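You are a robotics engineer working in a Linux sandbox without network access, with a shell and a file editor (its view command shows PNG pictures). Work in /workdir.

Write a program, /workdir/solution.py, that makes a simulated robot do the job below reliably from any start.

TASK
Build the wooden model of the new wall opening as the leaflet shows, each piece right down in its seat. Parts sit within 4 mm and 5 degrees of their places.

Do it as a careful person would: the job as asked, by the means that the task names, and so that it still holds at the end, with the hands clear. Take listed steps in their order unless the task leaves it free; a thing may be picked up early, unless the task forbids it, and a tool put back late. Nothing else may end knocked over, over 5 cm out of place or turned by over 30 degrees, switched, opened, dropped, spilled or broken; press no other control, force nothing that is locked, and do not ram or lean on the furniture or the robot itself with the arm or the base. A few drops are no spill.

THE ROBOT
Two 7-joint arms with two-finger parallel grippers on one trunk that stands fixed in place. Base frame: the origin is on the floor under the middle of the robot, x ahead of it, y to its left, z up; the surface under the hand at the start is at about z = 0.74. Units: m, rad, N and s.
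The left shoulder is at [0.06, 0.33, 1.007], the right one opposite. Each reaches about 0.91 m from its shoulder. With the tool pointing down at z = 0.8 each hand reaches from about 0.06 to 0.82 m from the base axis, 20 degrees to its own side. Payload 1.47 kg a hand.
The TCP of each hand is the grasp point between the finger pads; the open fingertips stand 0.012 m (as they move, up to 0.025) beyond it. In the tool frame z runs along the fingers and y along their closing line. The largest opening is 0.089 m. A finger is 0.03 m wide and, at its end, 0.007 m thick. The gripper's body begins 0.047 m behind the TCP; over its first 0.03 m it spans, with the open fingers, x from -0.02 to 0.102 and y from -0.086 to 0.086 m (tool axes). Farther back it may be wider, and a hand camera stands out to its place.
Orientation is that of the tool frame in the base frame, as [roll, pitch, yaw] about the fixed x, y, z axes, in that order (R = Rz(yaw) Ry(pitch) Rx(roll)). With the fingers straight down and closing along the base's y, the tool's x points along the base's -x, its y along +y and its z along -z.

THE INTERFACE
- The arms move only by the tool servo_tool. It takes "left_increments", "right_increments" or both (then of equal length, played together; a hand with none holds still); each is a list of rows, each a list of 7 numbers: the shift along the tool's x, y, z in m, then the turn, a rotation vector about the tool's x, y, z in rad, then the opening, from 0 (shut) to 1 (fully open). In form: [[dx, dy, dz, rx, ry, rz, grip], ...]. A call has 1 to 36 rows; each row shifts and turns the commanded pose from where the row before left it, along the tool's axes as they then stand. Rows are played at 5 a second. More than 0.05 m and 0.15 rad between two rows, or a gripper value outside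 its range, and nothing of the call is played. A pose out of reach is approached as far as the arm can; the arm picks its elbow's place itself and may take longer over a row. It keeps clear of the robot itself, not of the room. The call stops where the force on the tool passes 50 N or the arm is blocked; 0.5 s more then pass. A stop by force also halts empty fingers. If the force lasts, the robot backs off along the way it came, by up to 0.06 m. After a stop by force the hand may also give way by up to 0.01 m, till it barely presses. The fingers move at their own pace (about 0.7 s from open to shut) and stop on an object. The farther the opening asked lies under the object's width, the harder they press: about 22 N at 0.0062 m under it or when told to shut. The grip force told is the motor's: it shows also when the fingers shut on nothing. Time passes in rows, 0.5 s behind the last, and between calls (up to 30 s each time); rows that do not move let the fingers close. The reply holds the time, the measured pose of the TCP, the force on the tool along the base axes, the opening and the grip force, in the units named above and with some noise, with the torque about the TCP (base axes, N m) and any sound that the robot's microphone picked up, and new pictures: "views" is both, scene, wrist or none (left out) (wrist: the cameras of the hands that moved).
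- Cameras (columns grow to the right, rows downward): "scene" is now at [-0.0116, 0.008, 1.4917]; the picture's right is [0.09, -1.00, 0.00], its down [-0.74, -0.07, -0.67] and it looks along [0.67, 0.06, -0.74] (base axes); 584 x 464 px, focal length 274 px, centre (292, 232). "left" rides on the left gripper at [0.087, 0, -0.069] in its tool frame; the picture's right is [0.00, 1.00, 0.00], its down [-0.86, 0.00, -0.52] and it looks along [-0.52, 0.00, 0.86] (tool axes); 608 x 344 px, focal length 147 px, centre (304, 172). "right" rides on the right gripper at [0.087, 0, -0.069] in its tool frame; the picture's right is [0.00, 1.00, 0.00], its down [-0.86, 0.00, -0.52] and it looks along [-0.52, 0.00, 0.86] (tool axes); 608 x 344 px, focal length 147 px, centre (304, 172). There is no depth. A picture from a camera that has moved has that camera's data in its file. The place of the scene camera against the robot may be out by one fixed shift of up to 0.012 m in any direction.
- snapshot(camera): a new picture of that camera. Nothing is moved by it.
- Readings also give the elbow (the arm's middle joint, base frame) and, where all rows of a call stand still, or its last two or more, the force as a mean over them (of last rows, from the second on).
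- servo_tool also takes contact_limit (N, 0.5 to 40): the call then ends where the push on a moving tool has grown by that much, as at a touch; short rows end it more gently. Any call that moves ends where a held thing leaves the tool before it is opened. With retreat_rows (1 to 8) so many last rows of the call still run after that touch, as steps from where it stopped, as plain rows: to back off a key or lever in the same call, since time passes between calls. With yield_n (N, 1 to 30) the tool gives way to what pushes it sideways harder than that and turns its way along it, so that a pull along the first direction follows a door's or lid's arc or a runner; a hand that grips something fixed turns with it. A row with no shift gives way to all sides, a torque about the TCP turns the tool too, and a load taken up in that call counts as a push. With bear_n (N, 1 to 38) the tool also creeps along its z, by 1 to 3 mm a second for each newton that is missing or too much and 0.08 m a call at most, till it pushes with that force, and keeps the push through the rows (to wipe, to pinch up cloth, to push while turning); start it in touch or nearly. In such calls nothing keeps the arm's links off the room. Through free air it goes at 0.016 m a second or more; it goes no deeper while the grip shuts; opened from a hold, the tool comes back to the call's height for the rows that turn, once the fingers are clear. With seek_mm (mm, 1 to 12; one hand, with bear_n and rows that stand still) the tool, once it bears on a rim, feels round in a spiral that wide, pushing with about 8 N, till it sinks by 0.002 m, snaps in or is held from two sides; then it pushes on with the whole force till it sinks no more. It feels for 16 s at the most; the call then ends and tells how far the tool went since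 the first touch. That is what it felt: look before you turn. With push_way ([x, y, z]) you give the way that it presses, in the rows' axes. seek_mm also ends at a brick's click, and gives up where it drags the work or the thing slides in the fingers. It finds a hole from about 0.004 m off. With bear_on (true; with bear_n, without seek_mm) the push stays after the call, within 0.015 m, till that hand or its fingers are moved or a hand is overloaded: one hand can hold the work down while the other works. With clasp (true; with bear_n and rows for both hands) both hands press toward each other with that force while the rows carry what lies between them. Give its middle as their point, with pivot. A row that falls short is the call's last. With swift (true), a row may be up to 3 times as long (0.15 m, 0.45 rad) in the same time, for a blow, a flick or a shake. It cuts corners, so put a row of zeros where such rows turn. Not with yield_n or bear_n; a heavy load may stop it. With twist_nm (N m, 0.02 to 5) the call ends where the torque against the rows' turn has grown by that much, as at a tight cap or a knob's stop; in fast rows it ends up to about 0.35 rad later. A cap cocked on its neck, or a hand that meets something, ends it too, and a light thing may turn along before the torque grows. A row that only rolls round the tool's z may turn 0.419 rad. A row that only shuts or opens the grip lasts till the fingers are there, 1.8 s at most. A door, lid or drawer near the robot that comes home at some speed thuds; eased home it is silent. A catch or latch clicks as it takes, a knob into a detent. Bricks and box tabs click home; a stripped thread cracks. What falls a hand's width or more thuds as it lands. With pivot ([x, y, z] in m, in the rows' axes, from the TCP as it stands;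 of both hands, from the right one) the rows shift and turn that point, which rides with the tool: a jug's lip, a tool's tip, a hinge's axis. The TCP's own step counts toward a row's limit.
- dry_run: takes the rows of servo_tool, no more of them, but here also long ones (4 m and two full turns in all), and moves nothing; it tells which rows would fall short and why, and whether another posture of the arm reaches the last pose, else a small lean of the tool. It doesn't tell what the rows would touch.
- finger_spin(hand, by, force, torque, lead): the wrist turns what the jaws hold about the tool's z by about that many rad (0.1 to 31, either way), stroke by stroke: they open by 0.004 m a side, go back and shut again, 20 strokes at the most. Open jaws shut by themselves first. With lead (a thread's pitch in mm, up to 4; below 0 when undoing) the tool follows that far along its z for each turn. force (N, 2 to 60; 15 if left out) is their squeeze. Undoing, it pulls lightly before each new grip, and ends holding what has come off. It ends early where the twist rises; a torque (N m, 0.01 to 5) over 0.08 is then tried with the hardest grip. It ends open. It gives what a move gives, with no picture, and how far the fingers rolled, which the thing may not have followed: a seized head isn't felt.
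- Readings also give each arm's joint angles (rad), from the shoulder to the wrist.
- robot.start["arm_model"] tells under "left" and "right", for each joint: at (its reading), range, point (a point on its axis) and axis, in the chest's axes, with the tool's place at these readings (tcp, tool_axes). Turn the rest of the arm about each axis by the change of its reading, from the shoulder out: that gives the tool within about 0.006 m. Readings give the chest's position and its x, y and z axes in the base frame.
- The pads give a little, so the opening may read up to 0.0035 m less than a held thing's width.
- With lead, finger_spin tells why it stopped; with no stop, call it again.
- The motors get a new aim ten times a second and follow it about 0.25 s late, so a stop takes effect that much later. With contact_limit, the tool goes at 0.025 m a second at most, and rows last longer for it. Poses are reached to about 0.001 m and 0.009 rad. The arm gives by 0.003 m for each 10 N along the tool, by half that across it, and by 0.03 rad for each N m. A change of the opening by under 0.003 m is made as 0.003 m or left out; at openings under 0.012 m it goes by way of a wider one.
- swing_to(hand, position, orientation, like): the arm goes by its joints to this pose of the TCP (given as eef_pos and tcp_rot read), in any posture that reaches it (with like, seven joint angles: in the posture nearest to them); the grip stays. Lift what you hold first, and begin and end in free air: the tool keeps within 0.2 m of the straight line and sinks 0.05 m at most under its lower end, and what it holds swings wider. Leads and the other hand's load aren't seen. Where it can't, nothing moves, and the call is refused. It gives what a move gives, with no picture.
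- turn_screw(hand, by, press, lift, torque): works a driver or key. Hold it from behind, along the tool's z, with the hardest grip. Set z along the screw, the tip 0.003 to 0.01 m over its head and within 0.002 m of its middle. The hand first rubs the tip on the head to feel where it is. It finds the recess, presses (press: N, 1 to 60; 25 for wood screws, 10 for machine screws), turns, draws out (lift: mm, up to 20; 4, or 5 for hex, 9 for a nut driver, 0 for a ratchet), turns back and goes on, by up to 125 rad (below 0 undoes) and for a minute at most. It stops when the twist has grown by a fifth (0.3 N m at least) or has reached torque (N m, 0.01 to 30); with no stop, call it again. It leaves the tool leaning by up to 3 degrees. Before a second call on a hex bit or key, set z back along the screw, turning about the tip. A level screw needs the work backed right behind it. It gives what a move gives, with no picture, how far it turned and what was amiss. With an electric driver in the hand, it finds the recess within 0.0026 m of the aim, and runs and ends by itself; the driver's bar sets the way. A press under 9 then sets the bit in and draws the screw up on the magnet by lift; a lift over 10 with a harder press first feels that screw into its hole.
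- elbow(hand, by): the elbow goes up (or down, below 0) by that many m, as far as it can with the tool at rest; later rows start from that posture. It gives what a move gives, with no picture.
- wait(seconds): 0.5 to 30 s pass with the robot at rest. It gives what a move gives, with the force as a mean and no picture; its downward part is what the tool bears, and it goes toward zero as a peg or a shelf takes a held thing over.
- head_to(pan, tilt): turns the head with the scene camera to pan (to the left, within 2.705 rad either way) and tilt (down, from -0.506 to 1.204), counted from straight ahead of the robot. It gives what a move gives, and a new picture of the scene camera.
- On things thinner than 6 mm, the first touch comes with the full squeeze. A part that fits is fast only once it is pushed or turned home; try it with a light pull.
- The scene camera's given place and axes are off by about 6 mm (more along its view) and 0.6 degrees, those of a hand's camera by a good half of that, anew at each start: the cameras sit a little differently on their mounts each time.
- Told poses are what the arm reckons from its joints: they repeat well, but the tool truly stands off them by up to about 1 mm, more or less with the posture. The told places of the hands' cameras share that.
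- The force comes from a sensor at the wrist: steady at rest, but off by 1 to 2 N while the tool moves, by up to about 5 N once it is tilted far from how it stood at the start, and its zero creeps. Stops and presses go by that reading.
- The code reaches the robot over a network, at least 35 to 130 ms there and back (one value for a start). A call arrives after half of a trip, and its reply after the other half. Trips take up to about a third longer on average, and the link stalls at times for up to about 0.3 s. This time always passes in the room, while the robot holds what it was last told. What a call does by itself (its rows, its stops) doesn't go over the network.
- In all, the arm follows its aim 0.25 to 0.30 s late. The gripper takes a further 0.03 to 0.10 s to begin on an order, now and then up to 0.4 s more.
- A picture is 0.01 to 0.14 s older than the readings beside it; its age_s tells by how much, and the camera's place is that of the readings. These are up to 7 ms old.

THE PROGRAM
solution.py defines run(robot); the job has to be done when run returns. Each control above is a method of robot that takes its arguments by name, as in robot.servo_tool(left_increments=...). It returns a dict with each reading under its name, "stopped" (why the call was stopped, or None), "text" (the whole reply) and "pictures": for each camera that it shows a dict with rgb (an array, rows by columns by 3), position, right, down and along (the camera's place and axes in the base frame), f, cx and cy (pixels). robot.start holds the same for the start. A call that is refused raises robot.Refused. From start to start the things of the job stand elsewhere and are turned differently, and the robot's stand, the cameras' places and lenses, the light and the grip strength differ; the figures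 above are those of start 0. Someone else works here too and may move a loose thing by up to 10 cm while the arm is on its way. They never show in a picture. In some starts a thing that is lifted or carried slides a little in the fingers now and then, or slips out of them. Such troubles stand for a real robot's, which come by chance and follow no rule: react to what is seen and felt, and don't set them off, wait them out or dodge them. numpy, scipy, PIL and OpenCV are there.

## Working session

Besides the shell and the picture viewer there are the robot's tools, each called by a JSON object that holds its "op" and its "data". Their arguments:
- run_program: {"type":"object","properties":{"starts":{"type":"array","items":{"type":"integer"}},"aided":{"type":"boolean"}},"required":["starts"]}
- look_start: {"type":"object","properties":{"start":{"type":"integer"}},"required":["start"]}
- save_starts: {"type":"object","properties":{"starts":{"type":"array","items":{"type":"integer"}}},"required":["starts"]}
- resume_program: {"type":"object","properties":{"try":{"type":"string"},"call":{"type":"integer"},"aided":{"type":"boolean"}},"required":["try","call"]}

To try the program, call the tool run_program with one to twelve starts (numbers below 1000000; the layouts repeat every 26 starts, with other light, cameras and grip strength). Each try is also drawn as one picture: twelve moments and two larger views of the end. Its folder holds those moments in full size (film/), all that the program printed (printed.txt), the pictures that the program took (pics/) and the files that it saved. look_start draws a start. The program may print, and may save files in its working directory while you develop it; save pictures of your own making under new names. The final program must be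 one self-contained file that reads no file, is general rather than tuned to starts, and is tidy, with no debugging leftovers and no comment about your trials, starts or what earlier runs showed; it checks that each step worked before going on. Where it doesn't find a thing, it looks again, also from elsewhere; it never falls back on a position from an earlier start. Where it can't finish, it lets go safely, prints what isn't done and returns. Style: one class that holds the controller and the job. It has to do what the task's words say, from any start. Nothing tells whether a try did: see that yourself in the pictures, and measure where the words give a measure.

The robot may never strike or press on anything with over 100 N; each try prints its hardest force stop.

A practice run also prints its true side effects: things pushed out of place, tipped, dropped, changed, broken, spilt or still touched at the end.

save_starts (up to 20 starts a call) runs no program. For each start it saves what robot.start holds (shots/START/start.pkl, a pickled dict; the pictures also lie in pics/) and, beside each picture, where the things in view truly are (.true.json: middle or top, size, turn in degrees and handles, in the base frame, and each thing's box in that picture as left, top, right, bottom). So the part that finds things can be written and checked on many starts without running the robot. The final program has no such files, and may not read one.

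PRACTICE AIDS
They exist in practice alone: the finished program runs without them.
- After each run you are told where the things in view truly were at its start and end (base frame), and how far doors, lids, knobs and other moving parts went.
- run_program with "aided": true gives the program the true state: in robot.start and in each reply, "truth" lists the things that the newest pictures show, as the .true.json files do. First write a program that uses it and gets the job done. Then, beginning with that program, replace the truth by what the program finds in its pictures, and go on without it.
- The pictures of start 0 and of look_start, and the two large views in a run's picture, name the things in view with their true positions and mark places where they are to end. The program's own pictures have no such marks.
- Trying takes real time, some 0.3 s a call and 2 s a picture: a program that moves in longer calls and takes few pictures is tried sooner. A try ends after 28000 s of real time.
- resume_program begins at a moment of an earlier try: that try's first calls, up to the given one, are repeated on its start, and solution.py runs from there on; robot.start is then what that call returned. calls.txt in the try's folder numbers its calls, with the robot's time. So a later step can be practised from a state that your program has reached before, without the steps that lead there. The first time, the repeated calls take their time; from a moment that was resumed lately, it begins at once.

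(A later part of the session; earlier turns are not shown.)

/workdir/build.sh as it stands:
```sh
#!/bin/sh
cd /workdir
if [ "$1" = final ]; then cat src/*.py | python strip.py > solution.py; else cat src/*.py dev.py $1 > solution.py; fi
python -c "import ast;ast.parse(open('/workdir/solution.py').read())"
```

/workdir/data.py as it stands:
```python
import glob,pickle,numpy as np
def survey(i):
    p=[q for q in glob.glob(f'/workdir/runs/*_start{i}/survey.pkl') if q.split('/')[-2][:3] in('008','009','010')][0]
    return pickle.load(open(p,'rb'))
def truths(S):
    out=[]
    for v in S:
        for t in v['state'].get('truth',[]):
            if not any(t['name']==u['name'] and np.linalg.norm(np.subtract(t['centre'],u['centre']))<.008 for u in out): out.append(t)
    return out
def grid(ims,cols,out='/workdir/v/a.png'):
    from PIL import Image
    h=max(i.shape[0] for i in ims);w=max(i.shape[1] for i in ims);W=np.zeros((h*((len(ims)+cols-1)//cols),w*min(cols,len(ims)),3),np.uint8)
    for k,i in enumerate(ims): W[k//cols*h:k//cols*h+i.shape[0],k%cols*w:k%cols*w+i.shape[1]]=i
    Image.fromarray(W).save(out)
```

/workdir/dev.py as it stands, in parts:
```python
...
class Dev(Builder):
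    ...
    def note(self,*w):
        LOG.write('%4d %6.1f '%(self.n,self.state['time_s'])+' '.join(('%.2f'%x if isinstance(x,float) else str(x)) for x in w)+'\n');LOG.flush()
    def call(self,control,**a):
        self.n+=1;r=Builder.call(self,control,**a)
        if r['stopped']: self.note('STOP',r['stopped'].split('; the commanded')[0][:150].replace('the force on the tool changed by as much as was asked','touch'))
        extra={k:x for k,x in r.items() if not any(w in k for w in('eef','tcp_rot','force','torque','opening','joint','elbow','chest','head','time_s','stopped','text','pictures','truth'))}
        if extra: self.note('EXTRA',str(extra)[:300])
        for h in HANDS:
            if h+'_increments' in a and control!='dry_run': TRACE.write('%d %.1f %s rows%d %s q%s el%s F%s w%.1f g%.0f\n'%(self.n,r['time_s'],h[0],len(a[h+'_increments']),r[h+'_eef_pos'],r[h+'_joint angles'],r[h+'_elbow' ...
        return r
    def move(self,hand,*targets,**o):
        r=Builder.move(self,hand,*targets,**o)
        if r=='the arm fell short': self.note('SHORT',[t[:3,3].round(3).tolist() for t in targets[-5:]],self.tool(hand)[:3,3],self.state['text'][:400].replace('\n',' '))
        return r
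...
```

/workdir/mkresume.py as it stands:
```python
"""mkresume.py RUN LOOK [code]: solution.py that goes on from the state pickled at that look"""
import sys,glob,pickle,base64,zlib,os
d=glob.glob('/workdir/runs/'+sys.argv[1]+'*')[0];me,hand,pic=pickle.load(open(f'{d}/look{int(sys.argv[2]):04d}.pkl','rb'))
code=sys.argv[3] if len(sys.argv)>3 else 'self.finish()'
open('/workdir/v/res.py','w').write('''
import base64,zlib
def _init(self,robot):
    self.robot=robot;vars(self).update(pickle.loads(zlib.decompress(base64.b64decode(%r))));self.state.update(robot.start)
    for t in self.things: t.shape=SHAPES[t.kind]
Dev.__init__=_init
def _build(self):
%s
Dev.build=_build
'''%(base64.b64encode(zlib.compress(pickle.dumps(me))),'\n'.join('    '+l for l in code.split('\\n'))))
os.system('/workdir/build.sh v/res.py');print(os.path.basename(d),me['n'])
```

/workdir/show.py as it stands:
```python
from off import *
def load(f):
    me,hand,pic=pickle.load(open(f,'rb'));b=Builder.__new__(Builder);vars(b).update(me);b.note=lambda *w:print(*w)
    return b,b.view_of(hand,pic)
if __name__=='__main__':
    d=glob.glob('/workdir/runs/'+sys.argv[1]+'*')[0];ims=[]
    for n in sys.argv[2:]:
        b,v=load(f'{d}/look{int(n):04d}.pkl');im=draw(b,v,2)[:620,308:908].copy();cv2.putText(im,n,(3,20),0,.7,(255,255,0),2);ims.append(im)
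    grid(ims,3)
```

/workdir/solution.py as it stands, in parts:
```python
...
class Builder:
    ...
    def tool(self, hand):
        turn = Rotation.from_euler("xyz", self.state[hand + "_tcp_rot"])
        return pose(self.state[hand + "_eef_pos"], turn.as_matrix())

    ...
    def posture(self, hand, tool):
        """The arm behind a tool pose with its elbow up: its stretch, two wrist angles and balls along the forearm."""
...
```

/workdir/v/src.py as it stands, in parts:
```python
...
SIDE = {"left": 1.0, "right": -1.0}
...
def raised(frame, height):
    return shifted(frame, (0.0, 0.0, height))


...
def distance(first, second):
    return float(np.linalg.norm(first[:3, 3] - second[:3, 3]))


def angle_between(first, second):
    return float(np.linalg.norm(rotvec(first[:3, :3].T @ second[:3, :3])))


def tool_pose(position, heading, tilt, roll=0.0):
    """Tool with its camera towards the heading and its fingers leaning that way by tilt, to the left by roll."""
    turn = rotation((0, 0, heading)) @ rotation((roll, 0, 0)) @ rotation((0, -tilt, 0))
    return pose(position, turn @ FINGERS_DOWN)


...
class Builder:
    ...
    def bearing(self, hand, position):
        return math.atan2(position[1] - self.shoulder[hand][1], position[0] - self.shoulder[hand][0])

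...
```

{"op": "resume_program", "data": {"try": "013_start6", "call": 183, "aided": true}}

```text
start 6: the program ran to its end; ended at 393 s after 9 calls; force stops 0; side effects: fm stud0 is still touched; picture: runs/014_start6/film.png
truly, at the start (base frame, m): model floor and wall middle [0.765, -0.074, 0.859], turned 50.0 degrees; long model stud middle [0.732, -0.394, 0.849], turned -84.0 degrees; long model stud middle [0.725, -0.331, 0.849], turned -84.0 degrees; long model stud middle [0.676, -0.4, 0.849], turned -84.0 degrees; long model stud middle [0.669, -0.336, 0.849], turned -84.0 degrees; model jack stud middle [0.62, -0.406, 0.814], turned -84.0 degrees; model jack stud middle [0.614, -0.342, 0.814], turned -84.0 degrees; short model stud middle [0.565, -0.412, 0.771], turned -84.0 degrees; short model stud middle [0.558, -0.348, 0.771], turned -84.0 degrees; short model stud middle [0.502, -0.354, 0.771], turned -84.0 degrees; model header middle [0.724, 0.218, 0.754], turned -89.0 degrees; model top plate middle [0.428, -0.071, 0.756], turned 122.0 degrees; model joist middle [0.503, 0.134, 0.751], turned 89.0 degrees; model joist middle [0.462, 0.276, 0.751], turned 92.0 degrees; model joist middle [0.667, 0.344, 0.751], turned 80.0 degrees; model joist middle [0.436, 0.325, 0.751], turned 91.0 degrees
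truly, at the end (base frame, m): model floor and wall middle [0.498, -0.098, 0.859], turned 51.0 degrees; long model stud middle [0.529, -0.039, 1.096], turned -130.0 degrees; long model stud middle [0.592, -0.062, 0.849], turned -129.0 degrees; long model stud middle [0.676, -0.4, 0.849], turned -84.0 degrees; long model stud middle [0.48, -0.198, 0.849], turned -129.0 degrees; model jack stud middle [0.489, -0.188, 0.814], turned 50.0 degrees; model jack stud middle [0.584, -0.072, 0.814], turned 51.0 degrees; short model stud middle [0.505, -0.167, 0.927], turned -129.0 degrees; short model stud middle [0.566, -0.092, 0.927], turned -129.0 degrees; short model stud middle [0.535, -0.13, 0.927], turned -129.0 degrees; model header middle [0.535, -0.129, 0.898], turned -129.0 degrees; model top plate middle [0.309, 0.12, 0.756], turned 90.0 degrees; model joist middle [0.503, 0.134, 0.751], turned 89.0 degrees; model joist middle [0.462, 0.276, 0.751], turned 92.0 degrees; model joist middle [0.667, 0.344, 0.751], turned 80.0 degrees; model joist middle [0.436, 0.325, 0.751], turned 91.0 degrees
EXC Trouble('the right hand was stopped on its way: the arm fell short') File "solution.py", line 740, in travel
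seat errors 1/0 1/0 0/0 1/0 2/0 2/0 1/0 1/0 57/0 57/0 396/0 414/0 374/0 338/0 307/0 283/0 268/0
real 14 s, cpu 1, looks 41
```

```bash
cd /workdir; cat runs/014_start6/trace.txt; grep -A1 SHORT runs/014_start6/log.txt | cut -c1-900
```

```text
184 378.5 r rows1 [0.7303, -0.394, 0.9927] q[2.217, -0.922, -1.792, 1.368, -0.962, 1.225, 0.262] el[0.2451, -0.4909, 1.1751] F[-0.6, -0.2, -0.2] w32.0 g0
185 379.3 r rows1 [0.7303, -0.394, 0.9927] q[2.217, -0.922, -1.792, 1.368, -0.962, 1.225, 0.262] el[0.2451, -0.4909, 1.1751] F[-0.4, -0.3, -0.3] w32.0 g0
186 382.0 r rows10 [0.7304, -0.3936, 0.9449] q[2.189, -0.963, -1.833, 1.464, -1.018, 1.121, 0.304] el[0.245, -0.5031, 1.163] F[-0.4, -0.3, -0.3] w32.0 g0
187 382.8 r rows1 [0.7303, -0.3936, 0.9424] q[2.189, -0.965, -1.834, 1.468, -1.021, 1.115, 0.305] el[0.245, -0.5031, 1.163] F[-0.3, -0.4, 0.0] w32.0 g0
188 383.6 r rows1 [0.7314, -0.3945, 0.9423] q[2.203, -0.965, -1.841, 1.45, -1.019, 1.131, 0.3] el[0.2479, -0.5009, 1.162] F[-0.5, -0.2, 0.2] w32.0 g0
189 384.8 r rows1 [0.7314, -0.3944, 0.942] q[2.203, -0.967, -1.841, 1.452, -1.019, 1.131, 0.3] el[0.2479, -0.5009, 1.162] F[-0.4, -0.2, 0.0] w10.1 g28
190 386.8 r rows7 [0.7309, -0.3949, 0.977] q[2.213, -0.934, -1.81, 1.395, -0.981, 1.197, 0.272] el[0.246, -0.494, 1.1711] F[-0.4, -0.2, -0.5] w10.1 g28
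191 392.1 r rows24 [0.5276, -0.0394, 1.1881] q[3.054, -0.644, -1.642, 1.019, -1.025, 1.99, 1.641] el[0.2429, -0.2939, 1.239] F[-0.3, -0.1, -0.3] w10.1 g29
 191  392.1 SHORT [[0.739, -0.453, 0.986], [0.641, -0.436, 1.227], [0.501, -0.053, 1.227], [0.561, -0.016, 1.136], [0.628, -0.019, 0.994]] [ 0.528 -0.039  1.188] time_s: 392.1 left_eef_pos: [0.302, 0.541, 1.14] left_tcp_rot: [-3.14, -0.199, 0.297] left_wrist_force: [-0.8, 0.0, 0.5] left_torque: [0.0, -0.11, 0.0] left_opening: 0.0416 left_finger_force: 0.0 left_joint angles: [0.115, -0.815, -0.51, 2.147, -0.367, 1.531, -0.016] left_elbow: [-0.1181, 0.376, 1.2409] right_eef_pos: [0.5276, -0.0394, 1.1881] right_tcp_rot: [-3.128, -0.295, -0.691] right_wrist_fo
Traceback (most recent call last):
```

```bash
cd /workdir && export OMP_NUM_THREADS=1 && cat > t8.py <<'E'
from show import *
for f in sorted(glob.glob('runs/'+sys.argv[1]+'*/look*.pkl')):
    b,v=load(f);h=v.hand;T=b.tool(h);q=np.array(b.state[h+'_joint angles']);el=np.array(b.state[h+'_elbow'])-b.shoulder[h]
    w=b.posture(h,T).balls[0,:3]-b.shoulder[h];u=w/np.linalg.norm(w);e=el-(el@u)*u;up=np.array([0,0,1.])-u[2]*u
    print(f[-8:-4],h[0],T[:3,3],q,'swivel %.2f st %.2f'%(math.atan2(np.cross(up,e)@u,up@e),np.linalg.norm(w)))
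E
python t8.py 013_start6; python t8.py 012 | tail -32 | awk 'NR%2'; grep -h -A3 "swing_to\|\.elbow(" runs/*/solution.py | head -20
```

```text
0005 l [0.42 0.27 1.1 ] [ 0.3  -0.81 -0.06  2.52 -0.22  0.91  0.34] swivel -0.03 st 0.32
0007 l [0.74 0.18 1.1 ] [ 0.34  0.33 -0.15  1.48  0.1   0.74 -0.09] swivel 0.06 st 0.56
0009 l [0.56 0.04 1.09] [ 0.26  0.34  0.19  1.29  0.24  1.48 -1.48] swivel -0.05 st 0.59
0011 l [0.5  0.14 1.09] [ 0.58  0.07 -0.03  1.61 -0.28  1.56  1.92] swivel -0.01 st 0.53
0014 r [ 0.42 -0.27  1.1 ] [ 0.   -0.82  0.16  2.52  0.05  0.9   0.12] swivel -0.20 st 0.32
0016 r [ 0.74 -0.18  1.1 ] [ 0.03  0.33  0.22  1.49 -0.08  0.73  0.01] swivel 0.09 st 0.56
0018 r [ 0.56 -0.04  1.09] [-0.02  0.38  0.56  1.3   0.1   1.47 -1.4 ] swivel 0.23 st 0.58
0020 r [ 0.5  -0.14  1.09] [ 0.3   0.07  0.26  1.61 -0.3   1.56  1.93] swivel 0.04 st 0.53
0023 l [ 0.43 -0.07  0.82] [ 1.41  0.41 -0.6   2.1   0.5   0.54 -0.54] swivel 0.26 st 0.42
0028 l [0.31 0.12 0.8 ] [ 1.25 -0.22 -0.66  2.86  0.09  0.35 -1.06] swivel -0.14 st 0.22
0033 l [0.31 0.12 0.82] [ 1.16 -0.32 -0.58  2.85 -0.02  0.46 -0.96] swivel -0.18 st 0.23
0036 r [ 0.71 -0.03  1.03] [ 0.64  0.64 -0.43  1.14  0.52  1.09 -0.71] swivel -0.32 st 0.60
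0053 r [ 0.44 -0.06  1.03] [ 0.9  -0.34 -0.3   2.32  0.02  0.75 -0.28] swivel 0.12 st 0.37
0055 r [ 0.61 -0.34  0.92] [ 0.51  0.1  -0.53  2.28  0.34  0.3  -0.4 ] swivel -0.07 st 0.38
0062 r [ 0.59 -0.07  0.93] [ 0.59  0.72 -0.48  1.22  0.68  1.64 -2.37] swivel -0.38 st 0.59
0069 r [ 0.58 -0.07  0.92] [ 0.6   0.69 -0.47  1.26  0.66  1.6  -2.38] swivel -0.36 st 0.59
0078 r [ 0.58 -0.07  0.92] [ 0.57  0.7  -0.43  1.25  0.64  1.6  -2.37] swivel -0.34 st 0.59
0080 r [ 0.62 -0.41  0.92] [ 0.75  0.2  -0.9   2.2   0.7   0.41 -0.8 ] swivel -0.19 st 0.40
0085 r [ 0.49 -0.19  0.93] [ 0.88  0.34 -0.84  1.85  0.57  1.5  -2.61] swivel -0.30 st 0.48
0092 r [ 0.49 -0.19  0.93] [ 0.86  0.34 -0.82  1.85  0.56  1.5  -2.61] swivel -0.29 st 0.48
0100 r [ 0.49 -0.19  0.92] [ 0.82  0.34 -0.78  1.85  0.56  1.49 -2.6 ] swivel -0.28 st 0.48
0102 r [ 0.72 -0.33  0.99] [ 0.69  0.81 -1.15  1.28  0.83  1.3  -0.51] swivel -0.84 st 0.58
0107 r [ 0.59 -0.06  0.99] [ 1.46  0.9  -1.47  1.48  0.77  1.4   0.73] swivel -1.05 st 0.55
0112 r [ 0.59 -0.06  0.99] [ 1.46  0.88 -1.45  1.48  0.74  1.38  0.74] swivel -1.02 st 0.55
0114 r [ 0.67 -0.34  0.99] [ 0.91  0.64 -1.24  1.6   0.72  1.18 -0.54] swivel -0.70 st 0.53
0119 r [ 0.48 -0.2   0.99] [ 1.93  0.96 -1.95  2.14  0.8   1.34  0.39] swivel -1.08 st 0.41
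0125 r [ 0.48 -0.2   0.99] [ 1.93  0.96 -1.95  2.14  0.79  1.33  0.39] swivel -1.07 st 0.41
0128 l [0.72 0.19 0.82] [ 0.35  0.89 -0.38  1.22  0.67  1.12 -1.75] swivel 0.35 st 0.59
0133 l [ 0.52 -0.15  1.01] [ 0.79  0.75 -0.18  0.89  0.43  1.52 -1.63] swivel 0.19 st 0.63
0140 l [ 0.52 -0.15  0.97] [ 0.82  0.72 -0.21  1.05  0.44  1.41 -1.68] swivel 0.20 st 0.61
0143 r [ 0.56 -0.35  0.85] [ 2.07 -0.39 -2.08  2.18 -0.5   0.71  0.21] swivel 0.37 st 0.40
0149 r [ 0.57 -0.09  0.99] [ 1.47  0.59 -1.28  1.66  0.51  1.25  0.8 ] swivel -0.65 st 0.52
0154 r [ 0.57 -0.09  1.  ] [ 1.46  0.58 -1.29  1.62  0.5   1.3   0.81] swivel -0.65 st 0.53
0156 r [ 0.5  -0.35  0.85] [ 1.95 -0.08 -2.01  2.41 -0.09  0.59 -0.1 ] swivel 0.08 st 0.35
0162 r [ 0.54 -0.13  0.99] [ 1.69  0.53 -1.5   1.86  0.48  1.21  0.75] swivel -0.62 st 0.48
0168 r [ 0.54 -0.13  1.  ] [ 1.69  0.52 -1.51  1.81  0.47  1.26  0.76] swivel -0.62 st 0.49
0170 r [ 0.57 -0.41  0.85] [ 2.19 -0.27 -2.37  2.24 -0.24  0.52 -0.11] swivel 0.21 st 0.40
0176 r [ 0.51 -0.17  0.99] [ 1.92 -0.38 -1.34  2.06 -0.61  1.18  1.51] swivel 0.44 st 0.43
0181 r [ 0.5  -0.17  1.  ] [ 1.9  -0.39 -1.3   2.03 -0.6   1.22  1.51] swivel 0.44 st 0.44
0183 r [ 0.73 -0.39  0.99] [ 2.22 -0.92 -1.79  1.37 -0.96  1.23  0.26] swivel 1.01 st 0.57
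0028 r [ 0.5  -0.14  1.09] [ 0.14  0.08  0.43  1.61 -0.31  1.57  1.94] swivel 0.05 st 0.53
0040 r [ 0.59 -0.09  0.93] [ 0.03  0.19  0.45  2.1  -0.65  0.5   0.97] swivel 0.12 st 0.42
0056 r [ 0.63 -0.26  0.92] [-0.13  0.16  0.28  2.16 -0.53  0.4   0.77] swivel 0.07 st 0.41
0073 r [0.59 0.06 0.93] [ 0.22  0.52  0.61  1.68 -0.88  0.82  1.27] swivel 0.34 st 0.51
0083 r [ 0.59 -0.1   1.  ] [-0.35  0.3   0.9   1.74 -0.39  1.06  0.68] swivel 0.28 st 0.51
0097 r [ 0.67 -0.33  0.99] [-0.61  0.43  0.77  1.58 -0.4   1.07  0.44] swivel 0.35 st 0.54
0115 r [0.59 0.08 1.  ] [ 0.15  0.76  0.95  1.17 -0.77  1.38  1.03] swivel 0.70 st 0.60
0126 l [ 0.59 -0.01  1.01] [ 0.32  0.45  0.26  1.37  0.06  1.22 -1.04] swivel -0.11 st 0.57
0143 r [ 0.56 -0.31  0.85] [-0.46  0.24  0.53  2.16 -0.24  0.68  0.42] swivel 0.14 st 0.41
0165 r [ 0.59 -0.06  1.01] [-0.1   0.43  0.76  1.49 -0.36  1.27  0.7 ] swivel 0.35 st 0.55
0175 r [ 0.59 -0.01  0.99] [-0.    0.53  0.77  1.42 -0.45  1.27  0.81] swivel 0.43 st 0.56
0187 r [ 0.58 -0.25  0.85] [-0.45  0.28  0.64  2.17 -0.43  0.59  0.69] swivel 0.19 st 0.41
0209 r [0.59 0.04 1.01] [ 0.08  0.59  0.82  1.33 -0.57  1.28  0.93] swivel 0.50 st 0.58
0220 r [ 0.59 -0.16  1.  ] [-0.73  0.27  1.18  1.85 -0.39  1.02  0.59] swivel 0.30 st 0.48
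0232 r [ 0.68 -0.27  0.99] [-0.69  0.41  0.96  1.75 -0.64  0.86  0.72] swivel 0.39 st 0.50
0251 r [0.59 0.14 1.  ] [ 0.25  0.82  0.99  1.16 -1.03  1.32  1.2 ] swivel 0.75 st 0.59
    r=b.upd(b.r.swing_to(hand=h,position=[float(x) for x in p],orientation=[float(x) for x in Rot.from_matrix(R).as_euler('xyz')],**kw))
    print('swing',h,r[h+'_eef_pos'],r['stopped'],r['time_s']);show(b,r,h);return r
def grip(b,h,g):
    b.g[h]=g
```

```bash
cd /workdir && python - <<'E'
from data import *
from PIL import Image
grid([np.array(Image.open('runs/013_start6/film/'+n).convert('RGB')) for n in('04_103s.png','06_158s.png','09_284s.png')],3)
E
cat > v/code.txt <<'E'
h='right'
def show(tag):
    T=self.tool(h);el=np.array(self.state[h+'_elbow'])-self.shoulder[h];w=self.posture(h,T).balls[0,:3]-self.shoulder[h];u=w/np.linalg.norm(w);e=el-(el@u)*u;up=np.array([0,0,1.])-u[2]*u
    self.note(tag,T[:3,3],'%.4f %.4f'%(distance(T,self.aim[h]),angle_between(T,self.aim[h])),self.state[h+'_joint angles'],'sw',math.atan2(np.cross(up,e)@u,up@e),self.state['text'].split('\n')[-1][:150])
def swing():
    q=list(self.state[h+'_joint angles']);T=self.aim[h];like=[-SIDE[h]*self.bearing(h,T[:3,3]),0.3,0,q[3],0,q[5],0]
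    try: self.call('swing_to',hand=h,position=T[:3,3].tolist(),orientation=Rotation.from_matrix(T[:3,:3]).as_euler('xyz').tolist(),like=like)
    except Exception as e: self.note(repr(e))
    show('swing')
self.move(h,raised(self.aim[h],.15));show('up')
self.call('elbow',hand=h,by=0.3);show('elbow')
swing()
self.move(h,self.aim[h]);show('still')
for k,(p,hd,t) in enumerate([((.5,-.2,1.1),-2.0,.5),((.72,-.33,1.08),-.1,.2),((.59,-.06,1.1),2.2,.2),((.56,-.35,1.1),0,.1),((.4,-.35,.85),0,.3),((.4,-.35,1.15),0,.3),((.62,.05,1.1),-.7,.3)]):
    self.move(h,tool_pose(p,hd,t));show('move')
    if k in(0,1,2): self.call('elbow',hand=h,by=0.3);show('elbow');self.move(h,self.aim[h]);show('still')
    if k in(3,6): swing()
E
python mkresume.py 013_start6 183 "$(cat v/code.txt | sed "s/'\\\\n'/chr(10)/" | awk '{printf "%s\\n",$0}')"
```

```text
013_start6 183
```

{"op": "resume_program", "data": {"try": "013_start6", "call": 183}}

```text
start 6: the program ran to its end; ended at 419 s after 20 calls; force stops 0; side effects: none; picture: runs/015_start6/film.png
truly, at the start (base frame, m): model floor and wall middle [0.765, -0.074, 0.859], turned 50.0 degrees; long model stud middle [0.732, -0.394, 0.849], turned -84.0 degrees; long model stud middle [0.725, -0.331, 0.849], turned -84.0 degrees; long model stud middle [0.676, -0.4, 0.849], turned -84.0 degrees; long model stud middle [0.669, -0.336, 0.849], turned -84.0 degrees; model jack stud middle [0.62, -0.406, 0.814], turned -84.0 degrees; model jack stud middle [0.614, -0.342, 0.814], turned -84.0 degrees; short model stud middle [0.565, -0.412, 0.771], turned -84.0 degrees; short model stud middle [0.558, -0.348, 0.771], turned -84.0 degrees; short model stud middle [0.502, -0.354, 0.771], turned -84.0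 degrees; model header middle [0.724, 0.218, 0.754], turned -89.0 degrees; model top plate middle [0.428, -0.071, 0.756], turned 122.0 degrees; model joist middle [0.503, 0.134, 0.751], turned 89.0 degrees; model joist middle [0.462, 0.276, 0.751], turned 92.0 degrees; model joist middle [0.667, 0.344, 0.751], turned 80.0 degrees; model joist middle [0.436, 0.325, 0.751], turned 91.0 degrees
truly, at the end (base frame, m): model floor and wall middle [0.498, -0.098, 0.859], turned 51.0 degrees; long model stud middle [0.731, -0.394, 0.849], turned -84.0 degrees; long model stud middle [0.592, -0.062, 0.849], turned -129.0 degrees; long model stud middle [0.676, -0.4, 0.849], turned -84.0 degrees; long model stud middle [0.48, -0.198, 0.849], turned -129.0 degrees; short model stud middle [0.505, -0.167, 0.927], turned -129.0 degrees; short model stud middle [0.566, -0.092, 0.927], turned -129.0 degrees; short model stud middle [0.535, -0.13, 0.927], turned -129.0 degrees; model header middle [0.535, -0.129, 0.898], turned -129.0 degrees; model top plate middle [0.309, 0.12, 0.756], turned 90.0 degrees; model joist middle [0.503, 0.134, 0.751], turned 89.0 degrees; model joist middle [0.462, 0.276, 0.751], turned 92.0 degrees; model joist middle [0.667, 0.344, 0.751], turned 80.0 degrees; model joist middle [0.436, 0.325, 0.751], turned 91.0 degrees; model joist middle [0.538, 0.411, 0.751], turned -90.0 degrees; model joist middle [0.621, 0.245, 0.751], turned -109.0 degrees
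real 24 s, cpu 0, looks 40
```

View /workdir/v/a.png

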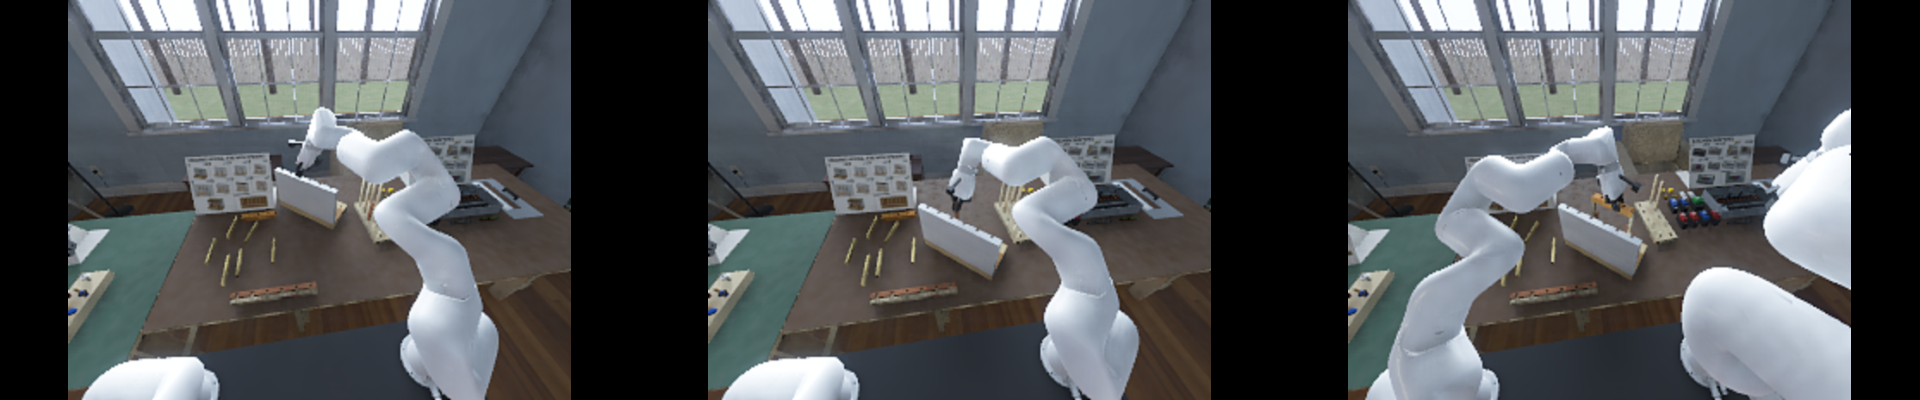

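```bash
cd /workdir && cut -c1-260 runs/015*/log.txt
```

```text
 184  379.2 up [ 0.73  -0.395  1.143] 0.0018 0.0104 [2.527, -0.845, -1.819, 0.778, -0.901, 1.62, 0.089] sw 1.12 head pan, tilt: [-0.136, 0.726]
 185  380.8 EXTRA {'right hand out of reach, approached as far as the arm can': 'row 1'}
 185  380.8 elbow [ 0.73  -0.395  1.143] 0.0018 0.0087 [2.527, -0.845, -1.819, 0.778, -0.901, 1.62, 0.091] sw 1.12 head pan, tilt: [-0.136, 0.726]
 186  384.6 swing [ 0.732 -0.394  1.141] 0.0007 0.0028 [-0.127, 0.588, 0.017, 0.813, 0.052, 1.449, -0.22] sw -0.00 head pan, tilt: [-0.136, 0.726]
 187  385.4 still [ 0.732 -0.394  1.142] 0.0005 0.0039 [-0.126, 0.588, 0.017, 0.815, 0.052, 1.449, -0.22] sw 0.00 head pan, tilt: [-0.136, 0.726]
 188  390.0 move [ 0.5   -0.199  1.099] 0.0010 0.0070 [0.569, 0.271, -0.124, 1.333, -0.302, 1.918, 2.4] sw -0.01 head pan, tilt: [-0.136, 0.726]
 189  390.9 EXTRA {'right hand out of reach, approached as far as the arm can': 'row 1'}
 189  390.9 elbow [ 0.5   -0.199  1.1  ] 0.0007 0.0052 [0.567, 0.271, -0.124, 1.33, -0.3, 1.918, 2.396] sw -0.01 head pan, tilt: [-0.136, 0.726]
 190  391.7 still [ 0.5   -0.199  1.1  ] 0.0007 0.0052 [0.567, 0.271, -0.124, 1.33, -0.3, 1.918, 2.396] sw -0.01 head pan, tilt: [-0.136, 0.726]
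 191  395.8 move [ 0.721 -0.33   1.08 ] 0.0006 0.0038 [-0.005, 0.536, 0.023, 1.045, -0.037, 1.365, 0.12] sw 0.02 head pan, tilt: [-0.136, 0.726]
 192  396.7 EXTRA {'right hand out of reach, approached as far as the arm can': 'row 1'}
 192  396.7 elbow [ 0.72 -0.33  1.08] 0.0005 0.0056 [-0.005, 0.534, 0.023, 1.047, -0.037, 1.363, 0.12] sw 0.02 head pan, tilt: [-0.136, 0.726]
 193  397.5 still [ 0.72 -0.33  1.08] 0.0005 0.0056 [-0.005, 0.534, 0.023, 1.047, -0.037, 1.363, 0.12] sw 0.02 head pan, tilt: [-0.136, 0.726]
 194  401.9 move [ 0.59 -0.06  1.1 ] 0.0005 0.0023 [0.115, 0.578, 0.497, 0.925, -0.066, 1.71, -1.663] sw 0.32 head pan, tilt: [-0.136, 0.726]
 195  402.8 EXTRA {'right hand out of reach, approached as far as the arm can': 'row 1'}
 195  402.8 elbow [ 0.591 -0.06   1.1  ] 0.0007 0.0047 [0.115, 0.578, 0.497, 0.925, -0.065, 1.71, -1.662] sw 0.32 head pan, tilt: [-0.136, 0.726]
 196  403.6 still [ 0.591 -0.06   1.1  ] 0.0007 0.0047 [0.115, 0.578, 0.497, 0.925, -0.065, 1.71, -1.662] sw 0.32 head pan, tilt: [-0.136, 0.726]
 197  407.6 move [ 0.56 -0.35  1.1 ] 0.0004 0.0049 [-0.166, -0.005, 0.126, 1.691, 0.002, 1.358, -0.037] sw -0.00 head pan, tilt: [-0.136, 0.726]
 198  408.6 swing [ 0.56  -0.35   1.099] 0.0007 0.0033 [-0.166, -0.003, 0.126, 1.691, 0.002, 1.358, -0.038] sw -0.00 head pan, tilt: [-0.136, 0.726]
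 199  410.6 move [ 0.4  -0.35  0.85] 0.0004 0.0045 [-0.112, -0.408, 0.07, 2.927, 0.126, 0.321, -0.155] sw -0.02 head pan, tilt: [-0.136, 0.726]
 200  412.6 move [ 0.401 -0.35   1.15 ] 0.0009 0.0029 [-0.14, -0.679, 0.042, 2.197, 0.058, 1.321, -0.106] sw -0.04 head pan, tilt: [-0.136, 0.726]
 201  415.5 EXTRA {'right hand out of reach, approached as far as the arm can': 'row 10 (row 10: the arm is stretched; short by 0.024 m and 0.035 rad)'}
 201  415.5 SHORT [[0.62, 0.05, 1.1]] [0.609 0.029 1.102] time_s: 415.5 left_eef_pos: [0.3019, 0.5411, 1.14] left_tcp_rot: [-3.14, -0.199, 0.297] left_wrist_force: [-0.8, 0.0, 0.9] left_torque: [-0.02, -0.1, -0.01] left_opening: 0.0416 left_finger_force: 0.0 l
 201  415.5 move [0.609 0.029 1.102] 0.0000 0.0000 [0.576, 0.888, 0.55, 0.403, -0.749, 1.85, 1.368] sw 1.30 head pan, tilt: [-0.136, 0.726]
 202  418.3 swing [0.609 0.03  1.103] 0.0010 0.0020 [0.618, 0.895, 0.394, 0.368, -0.628, 1.843, 1.339] sw 2.60 head pan, tilt: [-0.136, 0.726]
```

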